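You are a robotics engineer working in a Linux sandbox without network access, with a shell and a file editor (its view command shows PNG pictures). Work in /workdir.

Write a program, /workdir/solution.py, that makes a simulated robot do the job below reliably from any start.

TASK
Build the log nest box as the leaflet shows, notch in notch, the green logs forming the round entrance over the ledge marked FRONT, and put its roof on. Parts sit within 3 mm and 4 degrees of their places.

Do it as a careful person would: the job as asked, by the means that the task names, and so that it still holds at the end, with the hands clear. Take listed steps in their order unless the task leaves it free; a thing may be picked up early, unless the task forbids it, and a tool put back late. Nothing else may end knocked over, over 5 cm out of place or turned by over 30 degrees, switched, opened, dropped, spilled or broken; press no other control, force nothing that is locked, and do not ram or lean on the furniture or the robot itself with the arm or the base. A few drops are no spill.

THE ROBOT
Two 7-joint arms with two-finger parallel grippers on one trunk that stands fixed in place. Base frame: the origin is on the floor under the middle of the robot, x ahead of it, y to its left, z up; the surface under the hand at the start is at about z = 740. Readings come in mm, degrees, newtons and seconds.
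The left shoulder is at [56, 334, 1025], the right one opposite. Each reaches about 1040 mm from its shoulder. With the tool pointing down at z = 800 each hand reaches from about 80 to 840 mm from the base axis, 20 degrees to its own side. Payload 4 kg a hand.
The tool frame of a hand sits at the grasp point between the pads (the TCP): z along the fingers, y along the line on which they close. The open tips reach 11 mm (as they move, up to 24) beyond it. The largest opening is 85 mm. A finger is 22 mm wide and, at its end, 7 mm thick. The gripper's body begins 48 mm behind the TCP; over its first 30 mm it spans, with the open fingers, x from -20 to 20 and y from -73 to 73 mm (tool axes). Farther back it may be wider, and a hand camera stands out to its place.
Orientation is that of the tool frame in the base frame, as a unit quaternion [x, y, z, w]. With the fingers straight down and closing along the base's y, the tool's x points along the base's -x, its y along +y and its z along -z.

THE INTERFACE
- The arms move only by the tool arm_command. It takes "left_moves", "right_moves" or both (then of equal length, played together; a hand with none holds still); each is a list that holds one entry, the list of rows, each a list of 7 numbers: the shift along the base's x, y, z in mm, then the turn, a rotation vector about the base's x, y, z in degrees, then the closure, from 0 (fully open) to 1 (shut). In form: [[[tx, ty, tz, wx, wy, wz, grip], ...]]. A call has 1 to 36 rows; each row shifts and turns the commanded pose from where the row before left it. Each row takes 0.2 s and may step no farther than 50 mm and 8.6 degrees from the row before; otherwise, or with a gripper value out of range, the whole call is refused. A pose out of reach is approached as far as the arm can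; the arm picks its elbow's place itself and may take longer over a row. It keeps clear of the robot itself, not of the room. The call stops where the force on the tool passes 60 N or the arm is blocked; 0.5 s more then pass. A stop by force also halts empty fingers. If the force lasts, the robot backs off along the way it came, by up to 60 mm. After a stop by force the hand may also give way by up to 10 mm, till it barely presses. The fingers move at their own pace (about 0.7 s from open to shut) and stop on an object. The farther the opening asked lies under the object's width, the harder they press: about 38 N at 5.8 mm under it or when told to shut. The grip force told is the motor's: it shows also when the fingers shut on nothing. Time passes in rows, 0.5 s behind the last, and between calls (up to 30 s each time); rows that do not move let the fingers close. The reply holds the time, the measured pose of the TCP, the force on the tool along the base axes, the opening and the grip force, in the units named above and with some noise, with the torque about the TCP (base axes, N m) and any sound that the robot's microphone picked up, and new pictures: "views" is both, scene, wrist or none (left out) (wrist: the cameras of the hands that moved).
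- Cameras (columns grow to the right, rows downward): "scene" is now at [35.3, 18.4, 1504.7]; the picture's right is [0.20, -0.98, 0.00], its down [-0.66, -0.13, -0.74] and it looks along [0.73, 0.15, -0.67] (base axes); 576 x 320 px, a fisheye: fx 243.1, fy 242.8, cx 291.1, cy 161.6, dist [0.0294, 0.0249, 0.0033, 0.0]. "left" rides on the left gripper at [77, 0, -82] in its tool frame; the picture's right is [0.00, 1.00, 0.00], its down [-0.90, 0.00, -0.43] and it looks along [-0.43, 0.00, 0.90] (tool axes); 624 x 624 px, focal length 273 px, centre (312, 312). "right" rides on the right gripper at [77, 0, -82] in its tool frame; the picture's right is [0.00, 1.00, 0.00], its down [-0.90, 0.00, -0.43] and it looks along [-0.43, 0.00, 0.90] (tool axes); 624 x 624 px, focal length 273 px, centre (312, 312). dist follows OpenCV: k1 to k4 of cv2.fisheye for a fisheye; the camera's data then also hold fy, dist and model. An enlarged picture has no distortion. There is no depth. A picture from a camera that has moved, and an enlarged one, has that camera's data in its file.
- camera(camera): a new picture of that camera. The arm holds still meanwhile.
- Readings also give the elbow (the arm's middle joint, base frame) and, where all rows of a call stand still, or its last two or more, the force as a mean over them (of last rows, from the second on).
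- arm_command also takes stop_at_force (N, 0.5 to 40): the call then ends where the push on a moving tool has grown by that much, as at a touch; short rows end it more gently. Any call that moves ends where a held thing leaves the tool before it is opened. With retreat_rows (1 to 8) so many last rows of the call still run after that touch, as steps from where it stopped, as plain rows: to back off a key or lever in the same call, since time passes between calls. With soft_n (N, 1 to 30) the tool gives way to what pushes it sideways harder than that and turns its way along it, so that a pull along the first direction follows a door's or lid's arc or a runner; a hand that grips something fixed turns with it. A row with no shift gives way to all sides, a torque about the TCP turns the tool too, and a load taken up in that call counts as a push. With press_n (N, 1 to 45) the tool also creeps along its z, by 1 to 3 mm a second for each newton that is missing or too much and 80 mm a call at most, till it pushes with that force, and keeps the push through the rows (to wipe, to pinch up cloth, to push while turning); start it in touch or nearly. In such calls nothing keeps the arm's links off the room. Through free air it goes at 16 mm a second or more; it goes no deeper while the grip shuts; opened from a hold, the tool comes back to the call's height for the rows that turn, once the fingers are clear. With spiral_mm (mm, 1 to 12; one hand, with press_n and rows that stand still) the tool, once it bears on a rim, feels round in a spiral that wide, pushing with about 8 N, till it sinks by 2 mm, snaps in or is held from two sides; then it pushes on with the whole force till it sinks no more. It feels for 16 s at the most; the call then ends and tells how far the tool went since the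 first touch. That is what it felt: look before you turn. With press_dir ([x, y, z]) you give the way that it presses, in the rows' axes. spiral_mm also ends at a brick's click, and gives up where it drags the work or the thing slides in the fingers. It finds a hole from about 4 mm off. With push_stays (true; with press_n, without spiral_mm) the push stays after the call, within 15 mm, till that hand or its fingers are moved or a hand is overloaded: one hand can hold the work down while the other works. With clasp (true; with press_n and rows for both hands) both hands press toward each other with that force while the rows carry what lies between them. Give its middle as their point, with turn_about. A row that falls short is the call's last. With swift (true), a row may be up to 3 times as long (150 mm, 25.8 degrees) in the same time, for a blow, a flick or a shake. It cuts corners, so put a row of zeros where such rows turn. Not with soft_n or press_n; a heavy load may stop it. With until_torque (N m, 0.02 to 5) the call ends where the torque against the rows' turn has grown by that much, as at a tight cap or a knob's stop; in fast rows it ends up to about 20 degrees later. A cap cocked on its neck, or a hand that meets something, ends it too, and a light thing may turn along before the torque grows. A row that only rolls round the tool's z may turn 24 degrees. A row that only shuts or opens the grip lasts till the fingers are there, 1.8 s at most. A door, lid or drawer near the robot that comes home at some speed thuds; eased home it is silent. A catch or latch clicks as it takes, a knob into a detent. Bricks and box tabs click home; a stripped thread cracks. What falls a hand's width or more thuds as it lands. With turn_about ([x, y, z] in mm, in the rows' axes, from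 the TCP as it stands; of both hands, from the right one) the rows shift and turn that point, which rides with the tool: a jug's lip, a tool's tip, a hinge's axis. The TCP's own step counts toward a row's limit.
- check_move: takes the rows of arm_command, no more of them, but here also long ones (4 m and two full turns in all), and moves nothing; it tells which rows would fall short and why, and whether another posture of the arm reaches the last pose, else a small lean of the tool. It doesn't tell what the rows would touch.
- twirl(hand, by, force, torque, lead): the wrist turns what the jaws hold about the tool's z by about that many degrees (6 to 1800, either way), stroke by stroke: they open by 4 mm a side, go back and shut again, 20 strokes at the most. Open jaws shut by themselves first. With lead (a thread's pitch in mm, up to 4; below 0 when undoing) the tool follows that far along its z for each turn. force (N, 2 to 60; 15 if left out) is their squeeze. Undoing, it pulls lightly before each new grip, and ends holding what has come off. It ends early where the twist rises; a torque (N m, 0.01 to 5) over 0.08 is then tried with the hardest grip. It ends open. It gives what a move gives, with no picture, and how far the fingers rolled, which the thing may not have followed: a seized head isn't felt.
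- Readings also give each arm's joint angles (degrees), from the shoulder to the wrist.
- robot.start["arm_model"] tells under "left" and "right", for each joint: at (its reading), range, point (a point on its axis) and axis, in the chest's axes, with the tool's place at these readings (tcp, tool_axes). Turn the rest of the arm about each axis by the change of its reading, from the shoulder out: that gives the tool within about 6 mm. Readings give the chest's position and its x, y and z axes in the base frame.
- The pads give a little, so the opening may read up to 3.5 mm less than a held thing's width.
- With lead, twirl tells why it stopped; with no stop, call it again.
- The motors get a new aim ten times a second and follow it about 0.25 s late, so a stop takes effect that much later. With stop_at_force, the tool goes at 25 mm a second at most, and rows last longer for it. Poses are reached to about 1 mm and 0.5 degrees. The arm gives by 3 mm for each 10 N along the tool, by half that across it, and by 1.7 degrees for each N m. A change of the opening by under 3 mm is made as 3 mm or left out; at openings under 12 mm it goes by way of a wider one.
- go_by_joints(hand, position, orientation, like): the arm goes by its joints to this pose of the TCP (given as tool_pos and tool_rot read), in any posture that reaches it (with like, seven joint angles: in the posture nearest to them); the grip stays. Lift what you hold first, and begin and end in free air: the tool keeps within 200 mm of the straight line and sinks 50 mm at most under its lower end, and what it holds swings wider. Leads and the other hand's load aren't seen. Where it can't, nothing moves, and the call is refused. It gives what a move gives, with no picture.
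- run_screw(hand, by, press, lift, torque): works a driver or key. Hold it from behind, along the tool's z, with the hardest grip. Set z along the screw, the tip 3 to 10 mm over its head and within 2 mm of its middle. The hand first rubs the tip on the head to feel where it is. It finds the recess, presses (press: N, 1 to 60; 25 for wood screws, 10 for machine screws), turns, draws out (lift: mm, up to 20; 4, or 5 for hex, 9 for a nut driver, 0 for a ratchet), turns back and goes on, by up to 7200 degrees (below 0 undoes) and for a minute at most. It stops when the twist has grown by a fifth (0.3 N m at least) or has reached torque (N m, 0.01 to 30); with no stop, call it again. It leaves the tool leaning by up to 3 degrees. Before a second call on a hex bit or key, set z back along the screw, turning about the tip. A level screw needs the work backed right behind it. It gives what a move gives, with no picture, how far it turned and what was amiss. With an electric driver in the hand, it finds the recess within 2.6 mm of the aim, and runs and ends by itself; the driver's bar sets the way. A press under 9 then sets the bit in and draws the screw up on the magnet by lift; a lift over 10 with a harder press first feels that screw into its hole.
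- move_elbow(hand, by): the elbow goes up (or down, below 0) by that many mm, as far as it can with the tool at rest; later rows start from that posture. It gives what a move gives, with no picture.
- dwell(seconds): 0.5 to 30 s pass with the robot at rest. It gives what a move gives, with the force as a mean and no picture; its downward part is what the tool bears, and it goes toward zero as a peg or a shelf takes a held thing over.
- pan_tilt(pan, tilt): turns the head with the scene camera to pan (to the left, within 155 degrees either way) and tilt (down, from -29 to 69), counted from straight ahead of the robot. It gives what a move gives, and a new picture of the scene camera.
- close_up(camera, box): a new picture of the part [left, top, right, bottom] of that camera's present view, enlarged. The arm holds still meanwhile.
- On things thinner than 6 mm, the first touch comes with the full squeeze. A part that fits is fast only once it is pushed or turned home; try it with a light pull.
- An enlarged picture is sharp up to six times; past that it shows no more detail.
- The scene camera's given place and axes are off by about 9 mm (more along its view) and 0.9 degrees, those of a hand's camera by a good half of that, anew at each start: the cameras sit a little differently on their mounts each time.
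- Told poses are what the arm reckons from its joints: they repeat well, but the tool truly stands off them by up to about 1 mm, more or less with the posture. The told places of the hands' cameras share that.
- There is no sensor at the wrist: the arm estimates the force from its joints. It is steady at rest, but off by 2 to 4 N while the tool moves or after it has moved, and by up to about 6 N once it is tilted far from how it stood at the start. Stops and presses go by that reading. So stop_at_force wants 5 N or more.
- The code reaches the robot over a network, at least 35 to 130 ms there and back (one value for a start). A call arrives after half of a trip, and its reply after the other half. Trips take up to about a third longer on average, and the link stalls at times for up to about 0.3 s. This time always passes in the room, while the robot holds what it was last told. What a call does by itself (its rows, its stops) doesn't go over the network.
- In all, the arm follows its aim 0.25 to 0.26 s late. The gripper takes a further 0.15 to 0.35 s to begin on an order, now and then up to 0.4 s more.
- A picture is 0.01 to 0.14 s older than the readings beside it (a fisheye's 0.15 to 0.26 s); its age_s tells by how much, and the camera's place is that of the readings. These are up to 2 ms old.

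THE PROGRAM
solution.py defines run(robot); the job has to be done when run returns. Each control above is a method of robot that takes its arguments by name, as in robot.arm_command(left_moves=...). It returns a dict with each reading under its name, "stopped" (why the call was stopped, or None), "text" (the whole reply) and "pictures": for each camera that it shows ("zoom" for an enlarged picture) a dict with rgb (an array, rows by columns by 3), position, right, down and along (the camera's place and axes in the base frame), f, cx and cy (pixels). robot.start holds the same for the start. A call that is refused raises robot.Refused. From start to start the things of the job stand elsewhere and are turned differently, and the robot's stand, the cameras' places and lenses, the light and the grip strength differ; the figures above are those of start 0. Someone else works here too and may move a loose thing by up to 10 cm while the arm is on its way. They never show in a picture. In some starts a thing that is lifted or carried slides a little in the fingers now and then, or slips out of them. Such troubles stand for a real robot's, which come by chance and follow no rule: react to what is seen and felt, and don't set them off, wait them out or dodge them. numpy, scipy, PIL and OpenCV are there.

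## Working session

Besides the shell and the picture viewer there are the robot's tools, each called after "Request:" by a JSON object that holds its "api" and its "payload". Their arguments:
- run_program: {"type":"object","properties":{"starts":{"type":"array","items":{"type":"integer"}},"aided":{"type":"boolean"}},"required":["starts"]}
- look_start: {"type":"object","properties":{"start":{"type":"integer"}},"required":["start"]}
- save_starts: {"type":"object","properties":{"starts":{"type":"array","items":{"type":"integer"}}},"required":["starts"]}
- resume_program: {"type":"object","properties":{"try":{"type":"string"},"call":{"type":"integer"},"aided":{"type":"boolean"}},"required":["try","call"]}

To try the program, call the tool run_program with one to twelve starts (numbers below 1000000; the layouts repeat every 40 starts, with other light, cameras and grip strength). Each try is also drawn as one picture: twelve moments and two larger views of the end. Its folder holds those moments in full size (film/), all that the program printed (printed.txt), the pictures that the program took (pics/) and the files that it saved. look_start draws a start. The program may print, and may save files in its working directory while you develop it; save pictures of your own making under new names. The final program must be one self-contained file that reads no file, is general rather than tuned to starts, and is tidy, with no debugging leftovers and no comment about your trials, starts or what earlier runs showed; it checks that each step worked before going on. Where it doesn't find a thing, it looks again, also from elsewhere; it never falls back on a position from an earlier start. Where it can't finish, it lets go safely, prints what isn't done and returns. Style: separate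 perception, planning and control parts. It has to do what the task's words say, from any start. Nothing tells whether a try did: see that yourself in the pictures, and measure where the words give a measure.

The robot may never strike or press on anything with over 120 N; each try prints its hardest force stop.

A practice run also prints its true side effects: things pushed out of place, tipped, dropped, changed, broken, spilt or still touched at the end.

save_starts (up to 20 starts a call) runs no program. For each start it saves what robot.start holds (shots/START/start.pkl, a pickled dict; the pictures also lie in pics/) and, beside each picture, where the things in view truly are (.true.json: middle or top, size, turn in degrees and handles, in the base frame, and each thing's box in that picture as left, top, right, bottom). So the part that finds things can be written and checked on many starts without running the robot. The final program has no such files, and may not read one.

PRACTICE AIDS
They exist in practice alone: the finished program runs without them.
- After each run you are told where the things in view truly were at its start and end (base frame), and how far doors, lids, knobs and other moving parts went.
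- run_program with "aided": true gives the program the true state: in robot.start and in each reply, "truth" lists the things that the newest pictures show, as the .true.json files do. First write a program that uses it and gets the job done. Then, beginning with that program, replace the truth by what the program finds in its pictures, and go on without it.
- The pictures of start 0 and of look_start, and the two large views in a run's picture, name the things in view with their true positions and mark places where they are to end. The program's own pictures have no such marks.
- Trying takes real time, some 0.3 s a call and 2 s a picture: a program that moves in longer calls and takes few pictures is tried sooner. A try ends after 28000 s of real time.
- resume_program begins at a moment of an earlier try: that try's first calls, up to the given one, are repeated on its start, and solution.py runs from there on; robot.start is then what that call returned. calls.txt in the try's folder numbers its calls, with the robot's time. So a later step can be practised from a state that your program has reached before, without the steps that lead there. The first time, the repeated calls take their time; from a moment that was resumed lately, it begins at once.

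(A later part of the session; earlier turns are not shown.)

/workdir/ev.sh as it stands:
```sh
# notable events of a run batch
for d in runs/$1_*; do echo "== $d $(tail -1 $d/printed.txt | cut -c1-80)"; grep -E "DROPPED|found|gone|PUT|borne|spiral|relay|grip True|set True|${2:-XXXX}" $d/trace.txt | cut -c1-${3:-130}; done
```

Request:
{"api": "run_program", "payload": {"starts": [0,41,45,50,54,56,57,43]}}

```text
start 0: the program ran to its end; ended at 634 s after 232 calls; force stops 0; side effects: none; picture: runs/015_start0/film.png
truly, at the start (base frame, mm): wall log middle [528.0, 248.0, 756.0], turned 4.0 degrees; wall log middle [531.0, 306.0, 756.0], turned -1.0 degrees; wall log middle [518.0, 360.0, 756.0], turned -10.0 degrees; wall log middle [516.0, 424.0, 756.0], turned 0.0 degrees; wall log middle [541.0, 468.0, 756.0], turned -3.0 degrees; wall log middle [515.0, 550.0, 756.0], turned 1.0 degrees; wall log middle [719.0, 229.0, 756.0], turned 11.0 degrees; wall log middle [716.0, 310.0, 756.0], turned 3.0 degrees; entrance log middle [556.0, -48.0, 756.0], turned -12.0 degrees; wall log middle [747.0, 368.0, 756.0], turned -2.0 degrees; wall log middle [711.0, 414.0, 756.0], turned 3.0 degrees; wall log middle [729.0, 465.0, 756.0], turned -2.0 degrees; entrance log middle [544.0, -110.0, 756.0], turned 0.0 degrees; wall log middle [777.0, 514.0, 756.0], turned 7.0 degrees; wall log middle [570.0, -156.0, 756.0], turned -7.0 degrees; wall log middle [573.0, -206.0, 756.0], turned -2.0 degrees
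truly, at the end (base frame, mm): wall log middle [666.0, 158.0, 789.0], turned 0.0 degrees; wall log middle [608.0, 101.0, 805.0], turned -90.0 degrees; wall log middle [666.0, 42.0, 821.0], turned 0.0 degrees; wall log middle [666.0, 158.0, 854.0], turned 0.0 degrees; wall log middle [666.0, 159.0, 886.0], turned 0.0 degrees; wall log middle [666.0, 42.0, 789.0], turned 0.0 degrees; entrance log middle [608.0, 100.0, 837.0], turned 90.0 degrees; wall log middle [666.0, 158.0, 821.0], turned 0.0 degrees; entrance log middle [608.0, 101.0, 870.0], turned 90.0 degrees; wall log middle [666.0, 42.0, 854.0], turned 0.0 degrees; wall log middle [608.0, 100.0, 772.0], turned 90.0 degrees; wall log middle [667.0, 43.0, 886.0], turned 0.0 degrees; gable middle [608.0, 101.0, 922.0], turned -90.0 degrees; gable middle [724.0, 101.0, 922.0], turned -90.0 degrees; nest box roof middle [665.0, 101.0, 940.0], turned -90.0 degrees

start 41: the program ran to its end; ended at 1012 s after 379 calls; force stops 0; side effects: none; picture: runs/015_start41/film.png
truly, at the start (base frame, mm): wall log middle [529.0, 204.0, 756.0], turned 8.0 degrees; wall log middle [547.0, 260.0, 756.0], turned -1.0 degrees; wall log middle [531.0, 300.0, 756.0], turned -1.0 degrees; wall log middle [531.0, 349.0, 756.0], turned -171.0 degrees; wall log middle [543.0, 418.0, 756.0], turned 3.0 degrees; wall log middle [533.0, 490.0, 756.0], turned 14.0 degrees; wall log middle [717.0, 192.0, 756.0], turned -8.0 degrees; wall log middle [765.0, 268.0, 756.0], turned -1.0 degrees; entrance log middle [554.0, -70.0, 756.0], turned 7.0 degrees; wall log middle [725.0, 310.0, 756.0], turned 2.0 degrees; wall log middle [815.0, 373.0, 756.0], turned -1.0 degrees; wall log middle [729.0, 424.0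, 756.0], turned -2.0 degrees; entrance log middle [535.0, -172.0, 756.0], turned -3.0 degrees; wall log middle [723.0, 504.0, 756.0], turned -22.0 degrees; wall log middle [527.0, -223.0, 756.0], turned -1.0 degrees; wall log middle [535.0, -261.0, 756.0], turned 0.0 degrees
truly, at the end (base frame, mm): wall log middle [607.0, 50.0, 772.0], turned 90.0 degrees; wall log middle [665.0, -8.0, 854.0], turned 0.0 degrees; wall log middle [665.0, 108.0, 789.0], turned 180.0 degrees; wall log middle [608.0, 50.0, 805.0], turned -90.0 degrees; wall log middle [666.0, 108.0, 821.0], turned 0.0 degrees; wall log middle [665.0, -8.0, 789.0], turned 0.0 degrees; entrance log middle [607.0, 50.0, 837.0], turned 90.0 degrees; wall log middle [665.0, -8.0, 821.0], turned 0.0 degrees; wall log middle [665.0, 109.0, 854.0], turned 0.0 degrees; entrance log middle [607.0, 50.0, 870.0], turned -90.0 degrees; wall log middle [665.0, 108.0, 886.0], turned 0.0 degrees; wall log middle [665.0, -8.0, 886.0], turned 0.0 degrees; gable middle [723.0, 51.0, 922.0], turned -90.0 degrees; gable middle [607.0, 50.0, 922.0], turned 90.0 degrees; nest box roof middle [664.0, 51.0, 940.0], turned -90.0 degrees

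start 45: the program ran to its end; ended at 687 s after 257 calls; force stops 0; side effects: none; picture: runs/015_start45/film.png
truly, at the start (base frame, mm): wall log middle [593.0, 118.0, 756.0], turned 0.0 degrees; wall log middle [585.0, 172.0, 756.0], turned 0.0 degrees; wall log middle [585.0, 209.0, 756.0], turned -1.0 degrees; wall log middle [560.0, 259.0, 756.0], turned 6.0 degrees; wall log middle [586.0, 308.0, 756.0], turned -3.0 degrees; wall log middle [595.0, 357.0, 756.0], turned 0.0 degrees; wall log middle [695.0, 69.0, 756.0], turned 5.0 degrees; wall log middle [787.0, 150.0, 756.0], turned 2.0 degrees; entrance log middle [602.0, -185.0, 756.0], turned -14.0 degrees; wall log middle [794.0, 206.0, 756.0], turned -2.0 degrees; wall log middle [841.0, 267.0, 756.0], turned -2.0 degrees; wall log middle [788.0, 322.0, 756.0], turned 3.0 degrees; entrance log middle [585.0, -257.0, 756.0], turned -1.0 degrees; wall log middle [815.0, 382.0, 756.0], turned -9.0 degrees; wall log middle [564.0, -301.0, 756.0], turned -5.0 degrees; wall log middle [576.0, -374.0, 756.0], turned 1.0 degrees
truly, at the end (base frame, mm): wall log middle [716.0, -109.0, 789.0], turned 0.0 degrees; wall log middle [716.0, 7.0, 886.0], turned 0.0 degrees; wall log middle [716.0, -109.0, 886.0], turned 0.0 degrees; wall log middle [774.0, -51.0, 805.0], turned 90.0 degrees; wall log middle [657.0, -50.0, 772.0], turned -90.0 degrees; wall log middle [658.0, -51.0, 805.0], turned -90.0 degrees; wall log middle [774.0, -51.0, 772.0], turned 90.0 degrees; wall log middle [774.0, -51.0, 837.0], turned 90.0 degrees; entrance log middle [658.0, -50.0, 837.0], turned -90.0 degrees; wall log middle [716.0, 7.0, 789.0], turned 0.0 degrees; wall log middle [716.0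, 7.0, 821.0], turned 0.0 degrees; wall log middle [716.0, 7.0, 854.0], turned 0.0 degrees; entrance log middle [658.0, -51.0, 870.0], turned 90.0 degrees; wall log middle [716.0, -109.0, 854.0], turned 0.0 degrees; wall log middle [715.0, -109.0, 821.0], turned 0.0 degrees; gable middle [658.0, -52.0, 922.0], turned 90.0 degrees

start 50: the program ran to its end; ended at 849 s after 303 calls; force stops 0; side effects: none; picture: runs/015_start50/film.png
truly, at the start (base frame, mm): wall log middle [546.0, 95.0, 756.0], turned -9.0 degrees; wall log middle [519.0, 159.0, 756.0], turned -6.0 degrees; wall log middle [519.0, 211.0, 756.0], turned 5.0 degrees; wall log middle [521.0, 273.0, 756.0], turned -1.0 degrees; wall log middle [540.0, 318.0, 756.0], turned -4.0 degrees; wall log middle [559.0, 410.0, 756.0], turned -6.0 degrees; wall log middle [762.0, 96.0, 756.0], turned 3.0 degrees; wall log middle [757.0, 168.0, 756.0], turned -2.0 degrees; entrance log middle [518.0, -173.0, 756.0], turned 8.0 degrees; wall log middle [714.0, 222.0, 756.0], turned -1.0 degrees; wall log middle [707.0, 268.0, 756.0], turned -2.0 degrees; wall log middle [730.0, 313.0, 756.0], turned 1.0 degrees; entrance log middle [528.0, -256.0, 756.0], turned -2.0 degrees; wall log middle [779.0, 390.0, 756.0], turned -4.0 degrees; wall log middle [533.0, -306.0, 756.0], turned 4.0 degrees; wall log middle [587.0, -365.0, 756.0], turned -5.0 degrees
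truly, at the end (base frame, mm): wall log middle [607.0, -50.0, 805.0], turned -90.0 degrees; wall log middle [665.0, 8.0, 886.0], turned 0.0 degrees; wall log middle [665.0, -108.0, 789.0], turned 0.0 degrees; wall log middle [608.0, -50.0, 772.0], turned -90.0 degrees; entrance log middle [607.0, -50.0, 837.0], turned -90.0 degrees; wall log middle [666.0, 8.0, 789.0], turned 0.0 degrees; wall log middle [665.0, 8.0, 821.0], turned 0.0 degrees; wall log middle [665.0, 8.0, 854.0], turned 0.0 degrees; entrance log middle [608.0, -50.0, 870.0], turned -90.0 degrees; wall log middle [665.0, -108.0, 886.0], turned 0.0 degrees; wall log middle [666.0, -108.0, 821.0], turned 0.0 degrees; wall log middle [665.0, -108.0, 854.0], turned 0.0 degrees; gable middle [723.0, -50.0, 922.0], turned 90.0 degrees; gable middle [607.0, -50.0, 922.0], turned 90.0 degrees; nest box roof middle [666.0, -50.0, 940.0], turned -90.0 degrees

start 54: the program ran to its end; ended at 701 s after 259 calls; force stops 0; side effects: none; picture: runs/015_start54/film.png
truly, at the start (base frame, mm): wall log middle [534.0, 163.0, 756.0], turned 2.0 degrees; wall log middle [527.0, 217.0, 756.0], turned -3.0 degrees; wall log middle [524.0, 269.0, 756.0], turned -4.0 degrees; wall log middle [518.0, 320.0, 756.0], turned 3.0 degrees; wall log middle [538.0, 363.0, 756.0], turned 2.0 degrees; wall log middle [582.0, 476.0, 756.0], turned 0.0 degrees; wall log middle [727.0, 133.0, 756.0], turned -7.0 degrees; wall log middle [755.0, 186.0, 756.0], turned 1.0 degrees; entrance log middle [533.0, -127.0, 756.0], turned -6.0 degrees; wall log middle [769.0, 249.0, 756.0], turned -5.0 degrees; wall log middle [747.0, 303.0, 756.0], turned -7.0 degrees; wall log middle [770.0, 363.0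, 756.0], turned 10.0 degrees; entrance log middle [529.0, -204.0, 756.0], turned -2.0 degrees; wall log middle [771.0, 443.0, 756.0], turned 13.0 degrees; wall log middle [540.0, -263.0, 756.0], turned -5.0 degrees; wall log middle [537.0, -315.0, 756.0], turned 4.0 degrees
truly, at the end (base frame, mm): wall log middle [723.0, -1.0, 772.0], turned 90.0 degrees; wall log middle [724.0, -1.0, 837.0], turned 90.0 degrees; wall log middle [724.0, -1.0, 870.0], turned 90.0 degrees; wall log middle [666.0, 56.0, 886.0], turned 0.0 degrees; wall log middle [666.0, 57.0, 854.0], turned 0.0 degrees; wall log middle [607.0, 1.0, 772.0], turned -90.0 degrees; wall log middle [665.0, 58.0, 789.0], turned 0.0 degrees; entrance log middle [608.0, -1.0, 837.0], turned 90.0 degrees; wall log middle [608.0, -1.0, 805.0], turned -90.0 degrees; wall log middle [666.0, 57.0, 821.0], turned 0.0 degrees; entrance log middle [607.0, -2.0, 870.0], turned -90.0 degrees; wall log middle [665.0, -60.0, 886.0], turned 0.0 degrees; wall log middle [724.0, -1.0, 805.0], turned -90.0 degrees; gable middle [607.0, -2.0, 922.0], turned 90.0 degrees; nest box roof middle [664.0, -2.0, 940.0], turned -90.0 degrees

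start 56: the program ran to its end; ended at 560 s after 216 calls; force stops 0; side effects: none; picture: runs/015_start56/film.png
truly, at the start (base frame, mm): wall log middle [538.0, 257.0, 756.0], turned -9.0 degrees; wall log middle [522.0, 314.0, 756.0], turned -4.0 degrees; wall log middle [513.0, 367.0, 756.0], turned -3.0 degrees; wall log middle [535.0, 411.0, 756.0], turned 0.0 degrees; wall log middle [510.0, 459.0, 756.0], turned -7.0 degrees; wall log middle [515.0, 537.0, 756.0], turned 2.0 degrees; wall log middle [740.0, 250.0, 756.0], turned -10.0 degrees; wall log middle [770.0, 316.0, 756.0], turned -2.0 degrees; entrance log middle [523.0, -30.0, 756.0], turned 1.0 degrees; wall log middle [818.0, 365.0, 756.0], turned 4.0 degrees; wall log middle [719.0, 418.0, 756.0], turned 1.0 degrees; wall log middle [695.0, 469.0, 756.0], turned 5.0 degrees; entrance log middle [516.0, -91.0, 756.0], turned 8.0 degrees; wall log middle [699.0, 567.0, 756.0], turned 7.0 degrees; wall log middle [515.0, -165.0, 756.0], turned -6.0 degrees; wall log middle [518.0, -215.0, 756.0], turned 2.0 degrees
truly, at the end (base frame, mm): wall log middle [607.0, 100.0, 772.0], turned -90.0 degrees; wall log middle [665.0, 158.0, 789.0], turned 0.0 degrees; wall log middle [608.0, 100.0, 805.0], turned -90.0 degrees; wall log middle [666.0, 41.0, 821.0], turned 0.0 degrees; wall log middle [666.0, 158.0, 854.0], turned 0.0 degrees; wall log middle [665.0, 157.0, 886.0], turned 0.0 degrees; entrance log middle [608.0, 100.0, 837.0], turned 90.0 degrees; wall log middle [666.0, 158.0, 821.0], turned 0.0 degrees; wall log middle [666.0, 42.0, 854.0], turned 0.0 degrees; entrance log middle [607.0, 100.0, 870.0], turned -90.0 degrees; wall log middle [666.0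, 41.0, 886.0], turned 0.0 degrees; wall log middle [665.0, 42.0, 789.0], turned 0.0 degrees; gable middle [724.0, 100.0, 922.0], turned -90.0 degrees; gable middle [608.0, 99.0, 922.0], turned 90.0 degrees; nest box roof middle [666.0, 99.0, 940.0], turned -90.0 degrees

start 57: the program ran to its end; ended at 735 s after 279 calls; force stops 0; side effects: none; picture: runs/015_start57/film.png
truly, at the start (base frame, mm): wall log middle [544.0, 81.0, 756.0], turned -6.0 degrees; wall log middle [530.0, 139.0, 756.0], turned -7.0 degrees; wall log middle [534.0, 196.0, 756.0], turned 5.0 degrees; wall log middle [545.0, 260.0, 756.0], turned -13.0 degrees; wall log middle [525.0, 322.0, 756.0], turned -4.0 degrees; wall log middle [541.0, 393.0, 756.0], turned -13.0 degrees; wall log middle [761.0, 91.0, 756.0], turned 10.0 degrees; wall log middle [741.0, 151.0, 756.0], turned -3.0 degrees; entrance log middle [522.0, -180.0, 756.0], turned 4.0 degrees; wall log middle [737.0, 207.0, 756.0], turned 3.0 degrees; wall log middle [743.0, 257.0, 756.0], turned 4.0 degrees; wall log middle [857.0, 316.0, 756.0], turned 1.0 degrees; entrance log middle [535.0, -257.0, 756.0], turned -1.0 degrees; wall log middle [747.0, 403.0, 756.0], turned 6.0 degrees; wall log middle [529.0, -300.0, 756.0], turned -3.0 degrees; wall log middle [516.0, -363.0, 756.0], turned 14.0 degrees
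truly, at the end (base frame, mm): wall log middle [723.0, -52.0, 870.0], turned 90.0 degrees; wall log middle [665.0, -109.0, 854.0], turned 0.0 degrees; wall log middle [607.0, -51.0, 772.0], turned -90.0 degrees; wall log middle [607.0, -51.0, 805.0], turned -90.0 degrees; entrance log middle [607.0, -51.0, 837.0], turned -90.0 degrees; wall log middle [665.0, -109.0, 789.0], turned 0.0 degrees; entrance log middle [607.0, -51.0, 870.0], turned 90.0 degrees; wall log middle [665.0, 6.0, 886.0], turned 0.0 degrees; wall log middle [665.0, -110.0, 886.0], turned 0.0 degrees; wall log middle [665.0, -109.0, 821.0], turned 0.0 degrees; gable middle [607.0, -52.0, 922.0], turned 90.0 degrees; nest box roof middle [665.0, -53.0, 940.0], turned -90.0 degrees

start 43: the program ran to its end; ended at 663 s after 253 calls; force stops 0; side effects: none; picture: runs/015_start43/film.png
truly, at the start (base frame, mm): wall log middle [589.0, 153.0, 756.0], turned 1.0 degrees; wall log middle [584.0, 202.0, 756.0], turned -2.0 degrees; wall log middle [579.0, 270.0, 756.0], turned 1.0 degrees; wall log middle [585.0, 311.0, 756.0], turned 0.0 degrees; wall log middle [582.0, 366.0, 756.0], turned 1.0 degrees; wall log middle [560.0, 425.0, 756.0], turned -7.0 degrees; wall log middle [770.0, 143.0, 756.0], turned -15.0 degrees; wall log middle [780.0, 207.0, 756.0], turned -1.0 degrees; entrance log middle [641.0, -151.0, 756.0], turned -2.0 degrees; wall log middle [786.0, 257.0, 756.0], turned -3.0 degrees; wall log middle [782.0, 309.0, 756.0], turned 1.0 degrees; wall log middle [772.0, 363.0, 756.0], turned 3.0 degrees; entrance log middle [590.0, -211.0, 756.0], turned -12.0 degrees; wall log middle [819.0, 438.0, 756.0], turned -9.0 degrees; wall log middle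 [575.0, -266.0, 756.0], turned 0.0 degrees; wall log middle [586.0, -318.0, 756.0], turned 11.0 degrees
truly, at the end (base frame, mm): wall log middle [773.0, 0.0, 772.0], turned 90.0 degrees; wall log middle [774.0, 0.0, 870.0], turned 90.0 degrees; wall log middle [774.0, -1.0, 837.0], turned 90.0 degrees; wall log middle [657.0, 0.0, 772.0], turned -90.0 degrees; wall log middle [715.0, -58.0, 789.0], turned 0.0 degrees; entrance log middle [658.0, -1.0, 837.0], turned 90.0 degrees; wall log middle [658.0, -1.0, 805.0], turned -90.0 degrees; wall log middle [716.0, -59.0, 821.0], turned 0.0 degrees; wall log middle [715.0, -58.0, 854.0], turned 0.0 degrees; entrance log middle [658.0, 0.0, 870.0], turned 90.0 degrees; wall log middle [716.0, 57.0, 886.0], turned 0.0 degrees; wall log middle [774.0, -1.0, 805.0], turned -90.0 degrees; wall log middle [716.0, -58.0, 886.0], turned 0.0 degrees; gable middle [658.0, 0.0, 922.0], turned 90.0 degrees; nest box roof middle [715.0, 0.0, 940.0], turned -90.0 degrees
```

```bash
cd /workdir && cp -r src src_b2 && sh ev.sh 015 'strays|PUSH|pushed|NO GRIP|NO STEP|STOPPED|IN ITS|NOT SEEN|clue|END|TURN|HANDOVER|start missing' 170
```

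```text
== runs/015_start0 
23 start missing []
52 found wall [601. 260. 756.] [-0.  0.] 4 r0.86 missing []
60   set True [ 0.1  0.2  5.1 -0.2  0.1 -0.1] [-0.5 -0.4  1.8]
61   borne [ 0.4 -0.3 -0.1  0.  -0.1 -0.1] [-4.9 -1.8 13.6]
214   borne [-0.2 -0.   3.6 -0.1  0.3 -0.2] [ 0.6 -1.  13.8]
216   set True [ 0.2 -0.2  3.6 -0.1  0.  -0.1] [ 1.6 -0.7  2.7]
217   borne [ 0.6 -0.4  2.9 -0.3 -0.  -0.2] [ 0.4 -1.6 13.8]
220   borne [ 1.   0.6  1.6 -0.1 -0.2  0.2] [-1.4 -0.6 12.6]
232 END 367 MB 62 s cpu
== runs/015_start41 
23 start missing []
68 STOPPED stopped in row 7 (left hand): the held thing left the tool; the commanded pose is now the measured one
68 DROPPED at [718.4 307.4 831.5]
84 found WALLFLAT [712. 379. 750.] [ 0. -0.] -2 r0.87 missing []
84 TURN WALLFLAT left [711.9 379.4 750. ] [ -2.1   0.  180. ] [30.   0.  16.5] 43.0 [695.2 -90.  844.5]
93 HANDOVER True 20.0 [ 0.8 -0.2  0.5 -0.1  0.1  0.1] [-2.9 -0.4 -2. ] [ 0.5 -1.7 -1.2]
116 STOPPED stopped in row 6 (left hand): the held thing left the tool; the commanded pose is now the measured one
116 DROPPED at [564.  296.5 831.9]
132 found wall [556. 362. 756.] [-0. -0.] -19 r0.82 missing []
175 PUT BACK
194 found up [555. -66. 756.] [-0. -0.] 7 r0.79 missing []
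210 found  missing []
253 STOPPED stopped in row 7 (right hand): the held thing left the tool; the commanded pose is now the measured one
253 DROPPED at [575.4 -82.4 909.8]
269 found GREENFLAT [592. -63. 750.] [-0.  0.] 172 r0.82 missing []
269 TURN GREENFLAT left [592.2 -62.5 750. ] [ -8.2   0.  180. ] [74.  -0.  16.5] 48.0 [545.2 315.  796. ]
279 HANDOVER True 20.0 [-0.3  1.1  0.4 -0.  -0.3 -0.1] [-1.1 -0.1 -0.9] [ 0.8 -1.8  0.2]
291 STOPPED stopped in row 6 (right hand): the held thing left the tool; the commanded pose is now the measured one
291 DROPPED at [ 564.3 -117.   818.4]
307 found GREENFLAT [527. -99. 750.] [ 0. -0.] 31 r0.84 missing []
307 TURN GREENFLAT right [527.  -99.5 750. ] [ 31.  10. 180.] [27.7 -0.  18. ] 48.0 [595.2 360.  796. ]
316 HANDOVER True 20.0 [ 0.3 -0.2  0.7  0.2  0.1  0.1] [-0.2 -0.5  0.6] [-0.9  0.2 -3.4]
379 END 369 MB 103 s cpu
== runs/015_start43 
23 start missing []
29 PUT BACK
49 found wall [586. 203. 756.] [-0.  0.] -2 r0.75 missing []
64 found  missing []
215 relay gable right [ 587.7 -396.3  756. ] [ 11.7  10.  180. ] [-2.4  0.  35.5] 36.0 [ 566.4 -359.7  756. ]
232   borne [-0.  -0.4  1.3 -0.1  0.1 -0. ] [-2.3  0.8 13. ]
253 END 367 MB 66 s cpu
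== runs/015_start45 
23 start missing []
136 relay wall right [ 576.7 -373.7  756. ] [  0.8   0.  180. ] [-73.   0.  15.] 36.0 [ 744.  -590.2  756. ]
164 relay wall right [585.6 172.3 756. ] [ -0.6  20.  180. ] [19.2  0.  31.3] 24.5 [655.3 130.  756. ]
187 STOPPED stopped in row 6 (right hand): the held thing left the tool; the commanded pose is now the measured one
187 DROPPED at [581.4 208.4 820.3]
204 found WALLFLAT [586. 180. 750.] [0. 0.] -0 r0.83 missing []
204 TURN WALLFLAT left [586.3 179.6 750. ] [ -0.1  10.  180. ] [-32.3   0.   18. ] 48.0 [595. 225. 796.]
213 HANDOVER True 20.0 [ 0.3  0.4  0.1 -0.1 -0.1  0.2] [-0.8 -0.1 -0.5] [ 0.7  0.9 -1.4]
257 END 367 MB 68 s cpu
== runs/015_start50 
23 start missing []
30   set True [-0.5 -0.6  4.5 -0.1  0.   0. ] [-0.8 -1.7  0.8]
31   borne [-0.  -0.8 -0.3 -0.2 -0.   0.1] [-2.1 -3.1 13.8]
125 STOPPED stopped in row 8 (left hand): the held thing left the tool; the commanded pose is now the measured one
125 DROPPED at [680.6 113.  880.4]
141 found WALLFLAT [693. 111. 750.] [-0. -0.] 10 r0.88 missing []
141 TURN WALLFLAT left [693.2 110.8 750. ] [ 10.  10. 180.] [-32.3   0.   18. ] 48.0 [645.1 180.  810.8]
150 HANDOVER True 20.1 [-0.6 -0.2  0.  -0.1  0.   0. ] [ 1.5 -2.5  2.3] [-1.  -2.3 -0.3]
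171 STOPPED stopped in row 6 (right hand): the held thing left the tool; the commanded pose is now the measured one
171 DROPPED at [ 584.6 -363.1  818.7]
187 found WALLFLAT [ 583. -384.  750.] [ 0. -0.] 2 r0.93 missing []
187 TURN WALLFLAT right [ 583.1 -383.9  750. ] [  1.7   0.  180. ] [30.   0.  16.5] 48.0 [645.1 180.  810.8]
196 HANDOVER True 20.1 [-0.3 -0.2 -0.7  0.1  0.   0.3] [-2.3 -0.8 -0.8] [-1.5 -0.9  1.6]
256 STOPPED stopped in row 8 (left hand): the held thing left the tool; the commanded pose is now the measured one
256 DROPPED at [ 683.  -160.5  960. ]
273 found gable [ 739. -174.  756.] [ 0. -0.] 18 r0.92 missing []
303 END 368 MB 95 s cpu
== runs/015_start54 
23 start missing []
50 found wall [630. 135. 756.] [-0. -0.] -7 r0.83 missing []
103 STOPPED stopped in row 11 (left hand): the held thing left the tool; the commanded pose is now the measured one
103 DROPPED at [662.   59.4 879.7]
119 found WALLFLAT [667. 142. 750.] [ 0. -0.] 5 r0.76 missing []
119 TURN WALLFLAT left [667.2 141.5 750. ] [  5.4  10.  180. ] [27.7  0.  18. ] 48.0 [694.7 360.  828. ]
128 HANDOVER True 19.9 [-0.1  0.1  0.3  0.2 -0.1  0.1] [ 4.   2.6 -1. ] [ 0.   3.  -2.3]
259 END 367 MB 70 s cpu
== runs/015_start56 
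23 start missing []
178 found wall [767. 620. 756.] [-0.  0.] 8 r0.78 missing []
216 END 367 MB 60 s cpu
== runs/015_start57 
23 start missing []
38 STOPPED stopped in row 6 (left hand): the held thing left the tool; the commanded pose is now the measured one
38 DROPPED at [544.4 259.9 817.3]
54 found WALLFLAT [541. 236. 750.] [ 0. -0.] -5 r0.82 missing []
54 TURN WALLFLAT left [540.5 235.9 750. ] [ -5.1   0.  180. ] [-74.    0.   16.5] 48.0 [595.1  45.  828.2]
63 HANDOVER True 19.8 [-0.3  0.9 -0.5 -0.  -0.1  0.1] [ 0.6 -0.4  0. ] [ 0.3 -1.6 -0.7]
123 STOPPED stopped in row 6 (left hand): the held thing left the tool; the commanded pose is now the measured one
123 DROPPED at [741.1 257.1 819.9]
139 found WALLFLAT [743. 277. 750.] [ 0. -0.] -0 r0.86 missing []
139 TURN WALLFLAT left [742.6 276.9 750. ] [ -0.4  10.  180. ] [-32.3   0.   18. ] 48.0 [545.1 315.  796. ]
148 HANDOVER True 19.8 [-0.1 -0.2 -0.2  0.1  0.1  0.1] [0.2 2.7 1.9] [ 0.7 -3.2  0.5]
279 END 367 MB 77 s cpu
```

View /workdir/runs/015_start41/film.png

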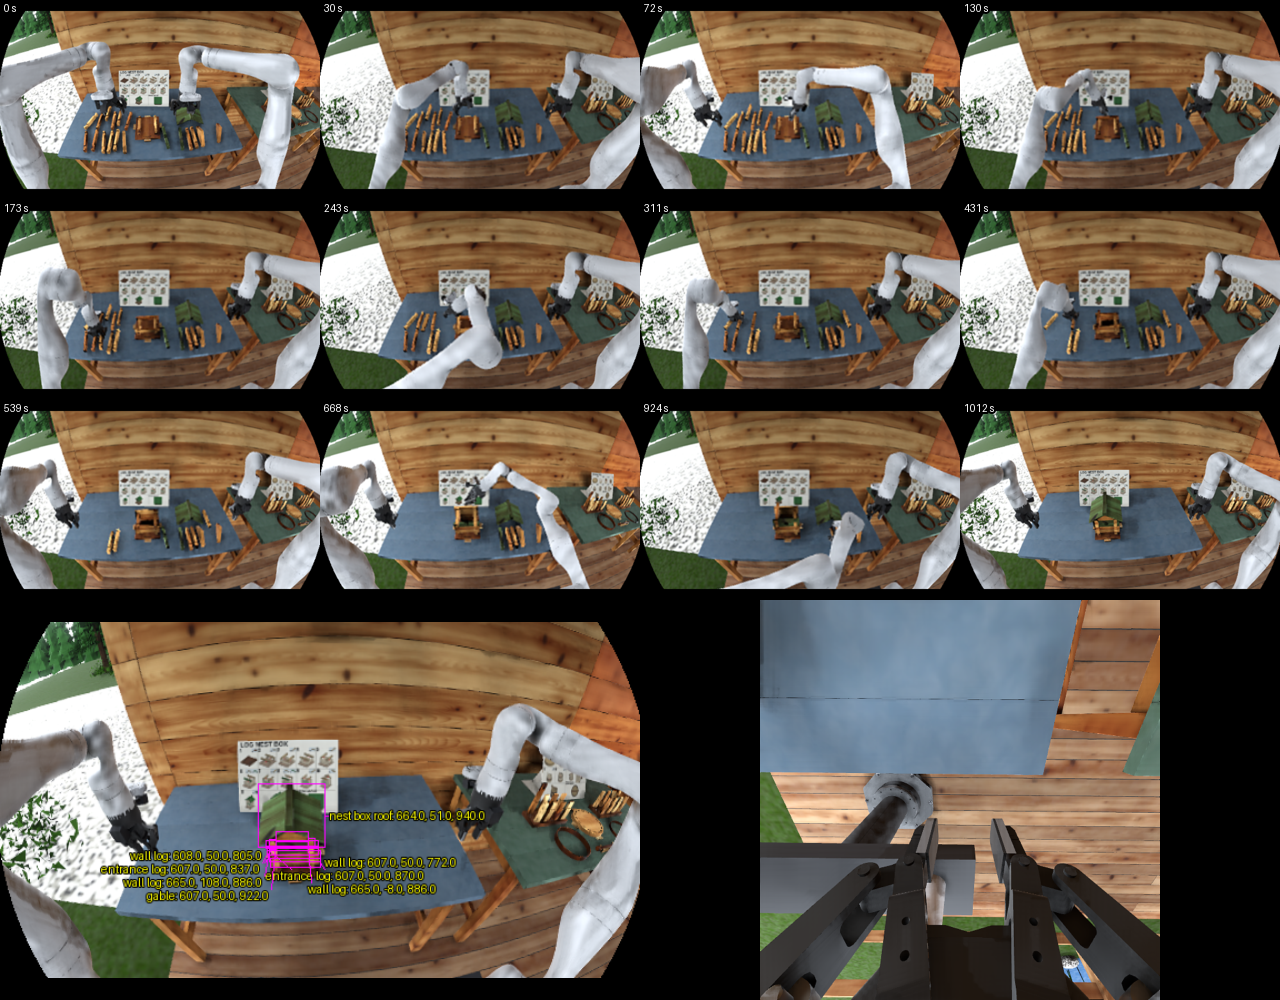

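```bash
cd /workdir && for d in runs/015_*; do echo $d; grep -E "^[0-9]+ (left|right) \[" $d/trace.txt; done; ls runs/015_start57; sed -n 1,30p runs/015_start43/trace.txt | cut -c1-150
```

```text
runs/015_start0
12 left [ 2.3 -1.4  4.2  0.2  0.1 -0.1] [665.   99.7 739.5] -0.09
23 right [ 3.  -1.8 -7.2 -0.2  0.2 -0.2] [666.4 100.9 739.3] 0.04
runs/015_start41
12 left [-0.8 -0.9  1.9 -0.2  0.4 -0.2] [665.2  51.2 739.3] -0.05
23 right [-4.6  2.7 -1.4 -0.3  0.1 -0.2] [664.6  51.  740.4] -0.08
runs/015_start43
12 left [-3.8 -2.6 -9.1  0.5  0.1  0.6] [716.4   0.3 739.9] 0.01
23 right [-0.1 -6.8 -3.2 -0.6 -0.1  0.3] [716.2   0.4 739.4] -0.15
runs/015_start45
12 left [ 3.3  1.3  1.1 -0.2  0.2  0. ] [715.  -50.1 739.2] -0.11
23 right [  2.   -1.7 -12.2   0.1   0.1  -0.1] [715.9 -50.9 739. ] -0.14
runs/015_start50
12 left [-1.   1.5 -4.5 -0.1  0.2  0.3] [665.1 -49.9 739.1] -0.11
23 right [ 1.7  2.  -3.2 -0.4  0.3  0.2] [664.8 -49.1 740. ] 0.05
runs/015_start54
12 left [ 0.4  0.6 13.8  0.3  0.5  0. ] [664.7   0.1 739.9] -0.05
23 right [-5.3 -4.7 -1.  -0.5 -0.4 -0.3] [665.6  -1.5 739.2] 0.07
runs/015_start56
12 left [-4.1  4.8 -0.9  0.2 -0.1  0.1] [664.7  99.9 739.4] -0.14
23 right [ 0.6  0.6  9.5 -0.2 -0.   0.3] [666.  100.1 739.4] 0.06
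runs/015_start57
12 left [ 1.4 -0.4  7.7  0.3 -0.2  0.2] [665.1 -50.1 740. ] -0.1
23 right [ 2.6 -7.6 -9.3 -0.2 -0.6 -0.2] [665.1 -51.4 739.8] -0.07
calls.txt
film
film.png
log.pkl
pics
printed.txt
solution.py
states.pkl
trace.txt
12 left [-3.8 -2.6 -9.1  0.5  0.1  0.6] [716.4   0.3 739.9] 0.01
23 right [-0.1 -6.8 -3.2 -0.6 -0.1  0.3] [716.2   0.4 739.4] -0.15
23 start missing []
23 step 2, back wall log wall right [585.9 202.2 756. ] [ -2.2  38.  180. ] [-22.6  -0.   16.7] 36.0 
24   look 0.78 [-0.3  0.9  0.1]
25   look 0.72 [-0.6 -0.2 -0.1]
27   grip 20.0 [ 1.  -0.  -0.1  0.2  0.1 -0.1] [-2.5 -0.6  0.7]
27   look 0.71 [-0.1  0.1 -0. ]
29     slide [ -1.  -13.2  -1. ] 0.37
29 PUT BACK
30     slide [ -0.8 -12.5  -3. ] 0.46
31   set False [ 0.3  0.3 -0.5  0.3 -0.3  0. ] [-2.3  0.1  3.3]
49 found wall [586. 203. 756.] [-0.  0.] -2 r0.75 missing []
64 found  missing []
64 step 2, back wall log wall right [585.5 202.9 756. ] [ -1.6  38.  180. ] [-22.6   0.   16.7] 36.0 
66   look 0.77 [ 0.5  0.  -0.1]
67   look 0.72 [-0.5 -0.3 -0. ]
69   grip 20.0 [ 0.8  0.1 -0.4  0.1  0.1 -0.2] [-0.9  1.   3.8]
69   look 0.67 [0.1 0.4 0.1]
71     slide [ 0.  -2.8 -0.5] 0.69
72   set False [ 0.1 -0.4  1.   0.1 -0.6 -0.1] [-1.5  1.   5.6]
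74   check [-0.1 -0.3  0.3  0.4 -0.1 -0.2] 0.68
74 step 2, front wall log wall left [771.3 143.2 756. ] [-15.  10. 180.] [-2.4 -0.  16.5] 36.0 
76   look 0.73 [-0.4  1.4  0.4]
77   look 0.72 [ 0.2  0.1 -0.1]
79   grip 20.0 [-0.7  0.2  0.1  0.   0.2  0. ] [-1.1  1.8  0.5]
79   look 0.7 [-0.5  1.  -0.2]
81     slide [0. 0. 0.] 0.58
82   set False [ 0.   0.1 -0.1  0.1  0.   0.1] [-1.6  0.7  2.9]
84   check [-0.1 -0.4 -0.5 -2.4  0.9  0.1] 0.58
```

```bash
cd /workdir && grep -E "check|step" runs/015_start57/trace.txt | cut -c1-110; grep -B8 -A3 "PUT BACK" runs/015_start41/trace.txt | cut -c1-150; ls shots | head -50
```

```text
23 step 2, back wall log wall right [760.8  90.4 756. ] [  9.6  30.  180. ] [-7.  -0.  17.3] 36.0 
32   check [-0.9  0.4 -0.  -0.7  0.8 -0.1] 0.69
32 step 2, front wall log wall left [545.4 259.5 756. ] [-13.2   0.  180. ] [ 0.  0. 15.] 36.0 
70 step 2, front wall log wall left [525.3 322.3 756. ] [ -3.8   0.  180. ] [ 0.  0. 15.] 36.0 
80   check [-0.2 -0.5 -0.9 -0.   0.5 -0.1] 0.71
80 step 3, left wall log wall left [741.2 150.  756. ] [ -3.5  10.  180. ] [-2.4  0.  16.5] 36.0 
89   check [ 0.3  0.3 -0.4  1.8 -0.7 -0.2] 0.74
89 step 3, right wall log wall left [737.5 207.6 756. ] [  2.8  20.  180. ] [-4.8  0.  17.3] 36.0 
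98   check [ 0.3 -0.2 -0.2 -1.1 -0.8  0. ] 0.71
98 step 4, back wall log wall right [544.7  80.8 756. ] [ -6.5  20.  180. ] [-4.8  0.  17.3] 36.0 
108   check [-1.3 -0.8 -0.   0.7  0.3  0.1] 0.69
108 step 4, front wall log wall left [542.3 392.5 756. ] [-13.4   0.  180. ] [ 0. -0. 15.] 36.0 
118   check [-0.3 -0.4 -0.3 -1.2  1.  -0. ] 0.7
118 step 5, left wall log wall left [743.3 257.1 756. ] [  4.1  10.  180. ] [-2.4  0.  16.5] 36.0 
155 step 5, left wall log wall left [857.3 315.8 756. ] [  0.9  20.  180. ] [-4.8  0.  17.3] 36.0 
165   check [ 0.8 -0.5 -0.4 -0.7 -0.2 -0.1] 0.71
165 step 5, right wall log wall right [ 516. -364.  756.] [ 13.5  -0.  180. ] [ 0.  0. 15.] 36.0 
175   check [ 0.1 -1.4  0.   1.2  0.   0.3] 0.73
175 step 6, back wall log wall right [529.5 140.  756. ] [ -6.6  30.  180. ] [-7.   0.  17.3] 36.0 
184   check [-0.7 -0.5  0.3 -2.4  0.  -0.2] 0.71
184 step 6, front green log up left [ 522.6 -180.5  756. ] [  4.4  10.  180. ] [21.6  0.  16.5] 36.0 
194   check [-0.1 -0.8 -0.1 -0.1  1.4 -0. ] 0.72
194 step 7, left wall log wall right [ 694.3 -470.2  756. ] [ -0.  10. 180.] [-2.4  0.  16.5] 36.0 
204   check [-0.4 -0.9  0.3 -0.1 -0.2  0.1] 0.71
204 step 7, right wall log wall right [ 664.1 -560.1  756. ] [-30.  10. 180.] [-2.4  0.  16.5] 36.0 
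213   check [-0.1 -0.9  0.4 -0.1 -0.1 -0.2] 0.72
213 step 8, back wall log wall right [533.4 195.9 756. ] [  3.  30. 180.] [-7.   0.  17.3] 36.0 
222   check [-0.2  0.   0.1 -0.2  0.3 -0.1] 0.74
222 step 8, front green log down right [ 535.1 -258.   756. ] [ -0.3  -0.  180. ] [24. -0. 15.] 36.0 
231   check [-1.  -0.   0.7  1.4 -0.4 -0.2] 0.63
231 step 9, left wall log wall left [747.9 402.7 756. ] [  6.2  10.  180. ] [-2.4 -0.  16.5] 36.0 
241   check [ 0.4  0.  -0.4 -0.2 -0.3 -0.4] 0.72
241 step 9, right wall log wall right [ 529.7 -300.6  756. ] [ -2.8  -0.  180. ] [ 0. -0. 15.] 36.0 
251   check [-0.  -1.5 -0.4  0.7  0.2 -0.2] 0.71
251 step 10, back gable gable right [ 544.7 -513.6  756. ] [-72.6  30.  180. ] [-21.   -0.   36.3] 36.0 
260   check [-2.   0.1  0.6  0.1  0.3 -0.1] 0.92
260 step 10, front gable gable right [ 460.3 -572.9  756. ] [-86.1  10.  180. ] [-2.4  0.  35.5] 36.0 
269   check [-1.6 -0.1  0.5 -0.1  0.3  0.2] 0.71
269 step 11, roof roof right [ 735.6 -335.8  740. ] [ -1.7  20.  180. ] [-4.7  0.  96.2] 38.0 
278   check [ 0.4 -2.4 -0.7  0.2 -0.2 -0.3] 0.94
166   set False [ 0.3 -0.3  0.  -0.2  0.1  0.1] [-0.4  0.3  2.3]
168   check [-0.   0.6 -0.9 -0.2 -0.  -0. ] 0.73
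168 step 6, front green log up right [553.7 -68.8 756. ] [  7.  10. 180.] [-26.4  -0.   16.5] 36.0 
170   look 0.82 [ 0.7  0.2 -0.3]
171   look 0.83 [0.2 0.1 0.2]
173   grip 20.0 [ 0.1  0.1  0.1 -0.2 -0.  -0.2] [-2.1  1.  -2.1]
173   look 0.8 [ 0.1  1.  -0.5]
175     slide [ 0.  -3.2 -4.2] 0.34
175 PUT BACK
176     slide [ 0.2 -3.2 -4.5] 0.31
177   set False [ 0.8  0.1  1.1 -0.  -0.7 -0. ] [-1.3  0.4  2.2]
194   check [ 0.7  0.9 -0.4 -0.5  0.2  0. ] 0.73
0
1
10
11
12
13
14
15
16
17
18
19
2
3
4
5
6
7
8
9
```

```bash
cd /workdir && cat rp.py; cat dev.py | head -60; ls runs | tr '\n' ' '; cat runs/015_start57/calls.txt | sed -n 1,30p | cut -c1-200
```

```text
"""replay helpers: rebuild views of a run"""
import re, sys, pickle, numpy as np, cv2, dev, lib as S
from PIL import Image
def calib(d):
    out={}
    for l in open(d+'/trace.txt'):
        m=re.match(r'\d+ (left|right) \[(.*?)\] \[(.*?)\] (\S+)',l)
        if m: out[m[1]]=(np.array(m[2].split(),float),np.array(m[3].split(),float),float(m[4]))
    return out
class Run:
    def __init__(s,d):
        s.d=d;s.L=dev.load_log(d);s.cal=calib(d);s.tint={}
        for h in ('left','right'):
            s.tint[h]=np.median([dev.view_of(s.L[i][2],h).table_tint() for i in s.idx(h)[:5]],axis=0)
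        s.base=S.Part(S.BASE,S.frame((*s.cal['left'][1][:2],740),s.cal['left'][2]))
    def idx(s,h,a=1,b=10**6): return [i for i,e in enumerate(s.L) if a<=i<=b and h in e[2]['pictures']]
    def view(s,i,h=None,cal=True):
        h=h or [c for c in s.L[i][2]['pictures'] if c!='scene'][0]
        v=dev.view_of(s.L[i][2],h).balance(s.tint[h]);v.call=i;v.hand=h
        return v.calibrate(s.cal[h][0]) if cal else v
    def views(s,a,b): return [s.view(i) for i in range(a,b+1) if s.L[i][2]['pictures']]
    def built(s,n): return [s.base]+[S.Part(sl.kind,s.base.pose@sl.pose) for sl in S.leaflet()[:n]]
import pickle,json,glob,numpy as np,cv2
from PIL import Image
from scipy.spatial.transform import Rotation as Rot
from scipy.optimize import least_squares
def load_run(d):
    out=[]
    for j in sorted(glob.glob(d+'/pics/*.json')):
        if 'true' in j: continue
        p=json.load(open(j));p={k:(np.array(v) if isinstance(v,list) else v) for k,v in p.items()}
        p['rgb']=np.array(Image.open(j[:-5]+'.png').convert('RGB'));p['name']=j.split('/')[-1][:-5]
        out.append(p)
    return out
def pose(p,c):
    R=np.array([p['right'],p['down'],p['along']]).T
    U,_,V=np.linalg.svd(R);R=U@V
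    return R@Rot.from_rotvec(np.radians(c[3:])).as_matrix(), p['position']+R@c[:3]
def project(p,c,P):
    R,t=pose(p,c);q=(P-t)@R
    return p['f']*q[...,:2]/q[...,2:]+[p['cx'],p['cy']]
def rays(p,c,uv):
    R,t=pose(p,c);uv=np.asarray(uv,float)
    d=np.concatenate([(uv-[p['cx'],p['cy']])/p['f'],np.ones(uv.shape[:-1]+(1,))],-1)@R.T
    return t,d/np.linalg.norm(d,axis=-1,keepdims=True)
def onplane(p,c,uv,n,d0):
    t,d=rays(p,c,uv);n=np.array(n,float);s=(d0-t@n)/(d@n);return t+d*s[...,None]
def draw(view,items,scale=1,img=None,radius=1):
    import lib as S
    im=view.rgb.astype(np.uint8) if img is None else img
    if scale!=1 and img is None: im=cv2.resize(im,None,fx=scale,fy=scale,interpolation=cv2.INTER_CUBIC)
    im=np.ascontiguousarray(im)
    for shape,pose,obs in items:
        p=S.EdgeProbe(view,shape,pose,obs,2)
        for (u,v),o in zip(p.pixels,p.outline):
            cv2.circle(im,(int(round((u+0.5)*scale*16-8)),int(round((v+0.5)*scale*16-8))),int(radius*12),(255,0,255) if o else (0,255,255),-1,cv2.LINE_AA,4)
    return im
MOUNT=np.array([[0,-.9031,-.4294,77.2],[1,0,0,0],[0,-.4294,.9031,-81.3],[0,0,0,1]])
def mkview(p,opening=85):
    import lib as S
    v=S.View(p,None,opening);v.tool=v.told@np.linalg.inv(MOUNT);v.name=p.get('name');return v
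def grid(ims,cols,out='pics/a.png'):
    ims=list(ims)
    while len(ims)%cols: ims.append(np.zeros_like(ims[0]))
    Image.fromarray(np.vstack([np.hstack(ims[i:i+cols]) for i in range(0,len(ims),cols)])).save(out)
def load_log(d):
    """list of (call index, name, kwargs, reply with rgb)"""
    L=pickle.load(open(d+'/log.pkl','rb'));files=[]
    for j in sorted(glob.glob(d+'/pics/*.json')):
        if 'true' in j: continue
        files.append((j,json.load(open(j))))
    used=set()
    for name,kw,r in L:
        for c,p in r['pictures'].items():
            for j,m in files:
                if j not in used and j.endswith('_'+c+'.json') and np.allclose(m['position'],p['position'],atol=0.02):
                    used.add(j);p['file']=j[:-5]+'.png';break
    return L
def pic(p):
    q=dict(p);q['rgb']=np.array(Image.open(p['file']).convert('RGB'));return q
def view_of(r,hand):
    import lib as S
002_start1 003_start0 004_start0 005_start0 006_start0 006_start15 006_start5 006_start7 007_start41 007_start42 007_start43 007_start44 007_start46 007_start48 008_start44 009_start0 009_start41 009_start42 009_start43 009_start45 009_start46 009_start47 009_start48 010_start0 010_start41 010_start42 010_start43 010_start45 010_start46 010_start47 010_start48 010_start49 010_start50 010_start51 010_start52 011_start44 011_start49 012_start0 012_start41 012_start43 012_start45 012_start48 012_start50 012_start51 012_start53 012_start54 012_start55 012_start56 012_start57 013_start0 014_start50 015_start0 015_start41 015_start43 015_start45 015_start50 015_start54 015_start56 015_start57 1 6.0 s arm_command
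2 11.9 s arm_command
3 13.5 s arm_command
4 15.4 s arm_command
5 17.6 s arm_command
6 19.8 s arm_command
7 22.1 s arm_command
8 27.7 s arm_command
9 30.1 s arm_command
10 32.7 s arm_command
11 35.5 s arm_command
12 38.0 s arm_command
13 43.6 s arm_command
14 45.2 s arm_command
15 47.4 s arm_command
16 49.5 s arm_command
17 51.7 s arm_command
18 53.9 s arm_command
19 59.7 s arm_command
20 62.8 s arm_command
21 65.6 s arm_command
22 69.5 s arm_command
23 73.3 s arm_command
24 108.7 s arm_command
25 110.2 s arm_command
26 112.9 s arm_command
27 114.1 s arm_command
28 115.9 s arm_command
29 119.6 s arm_command
30 122.5 s arm_command
```

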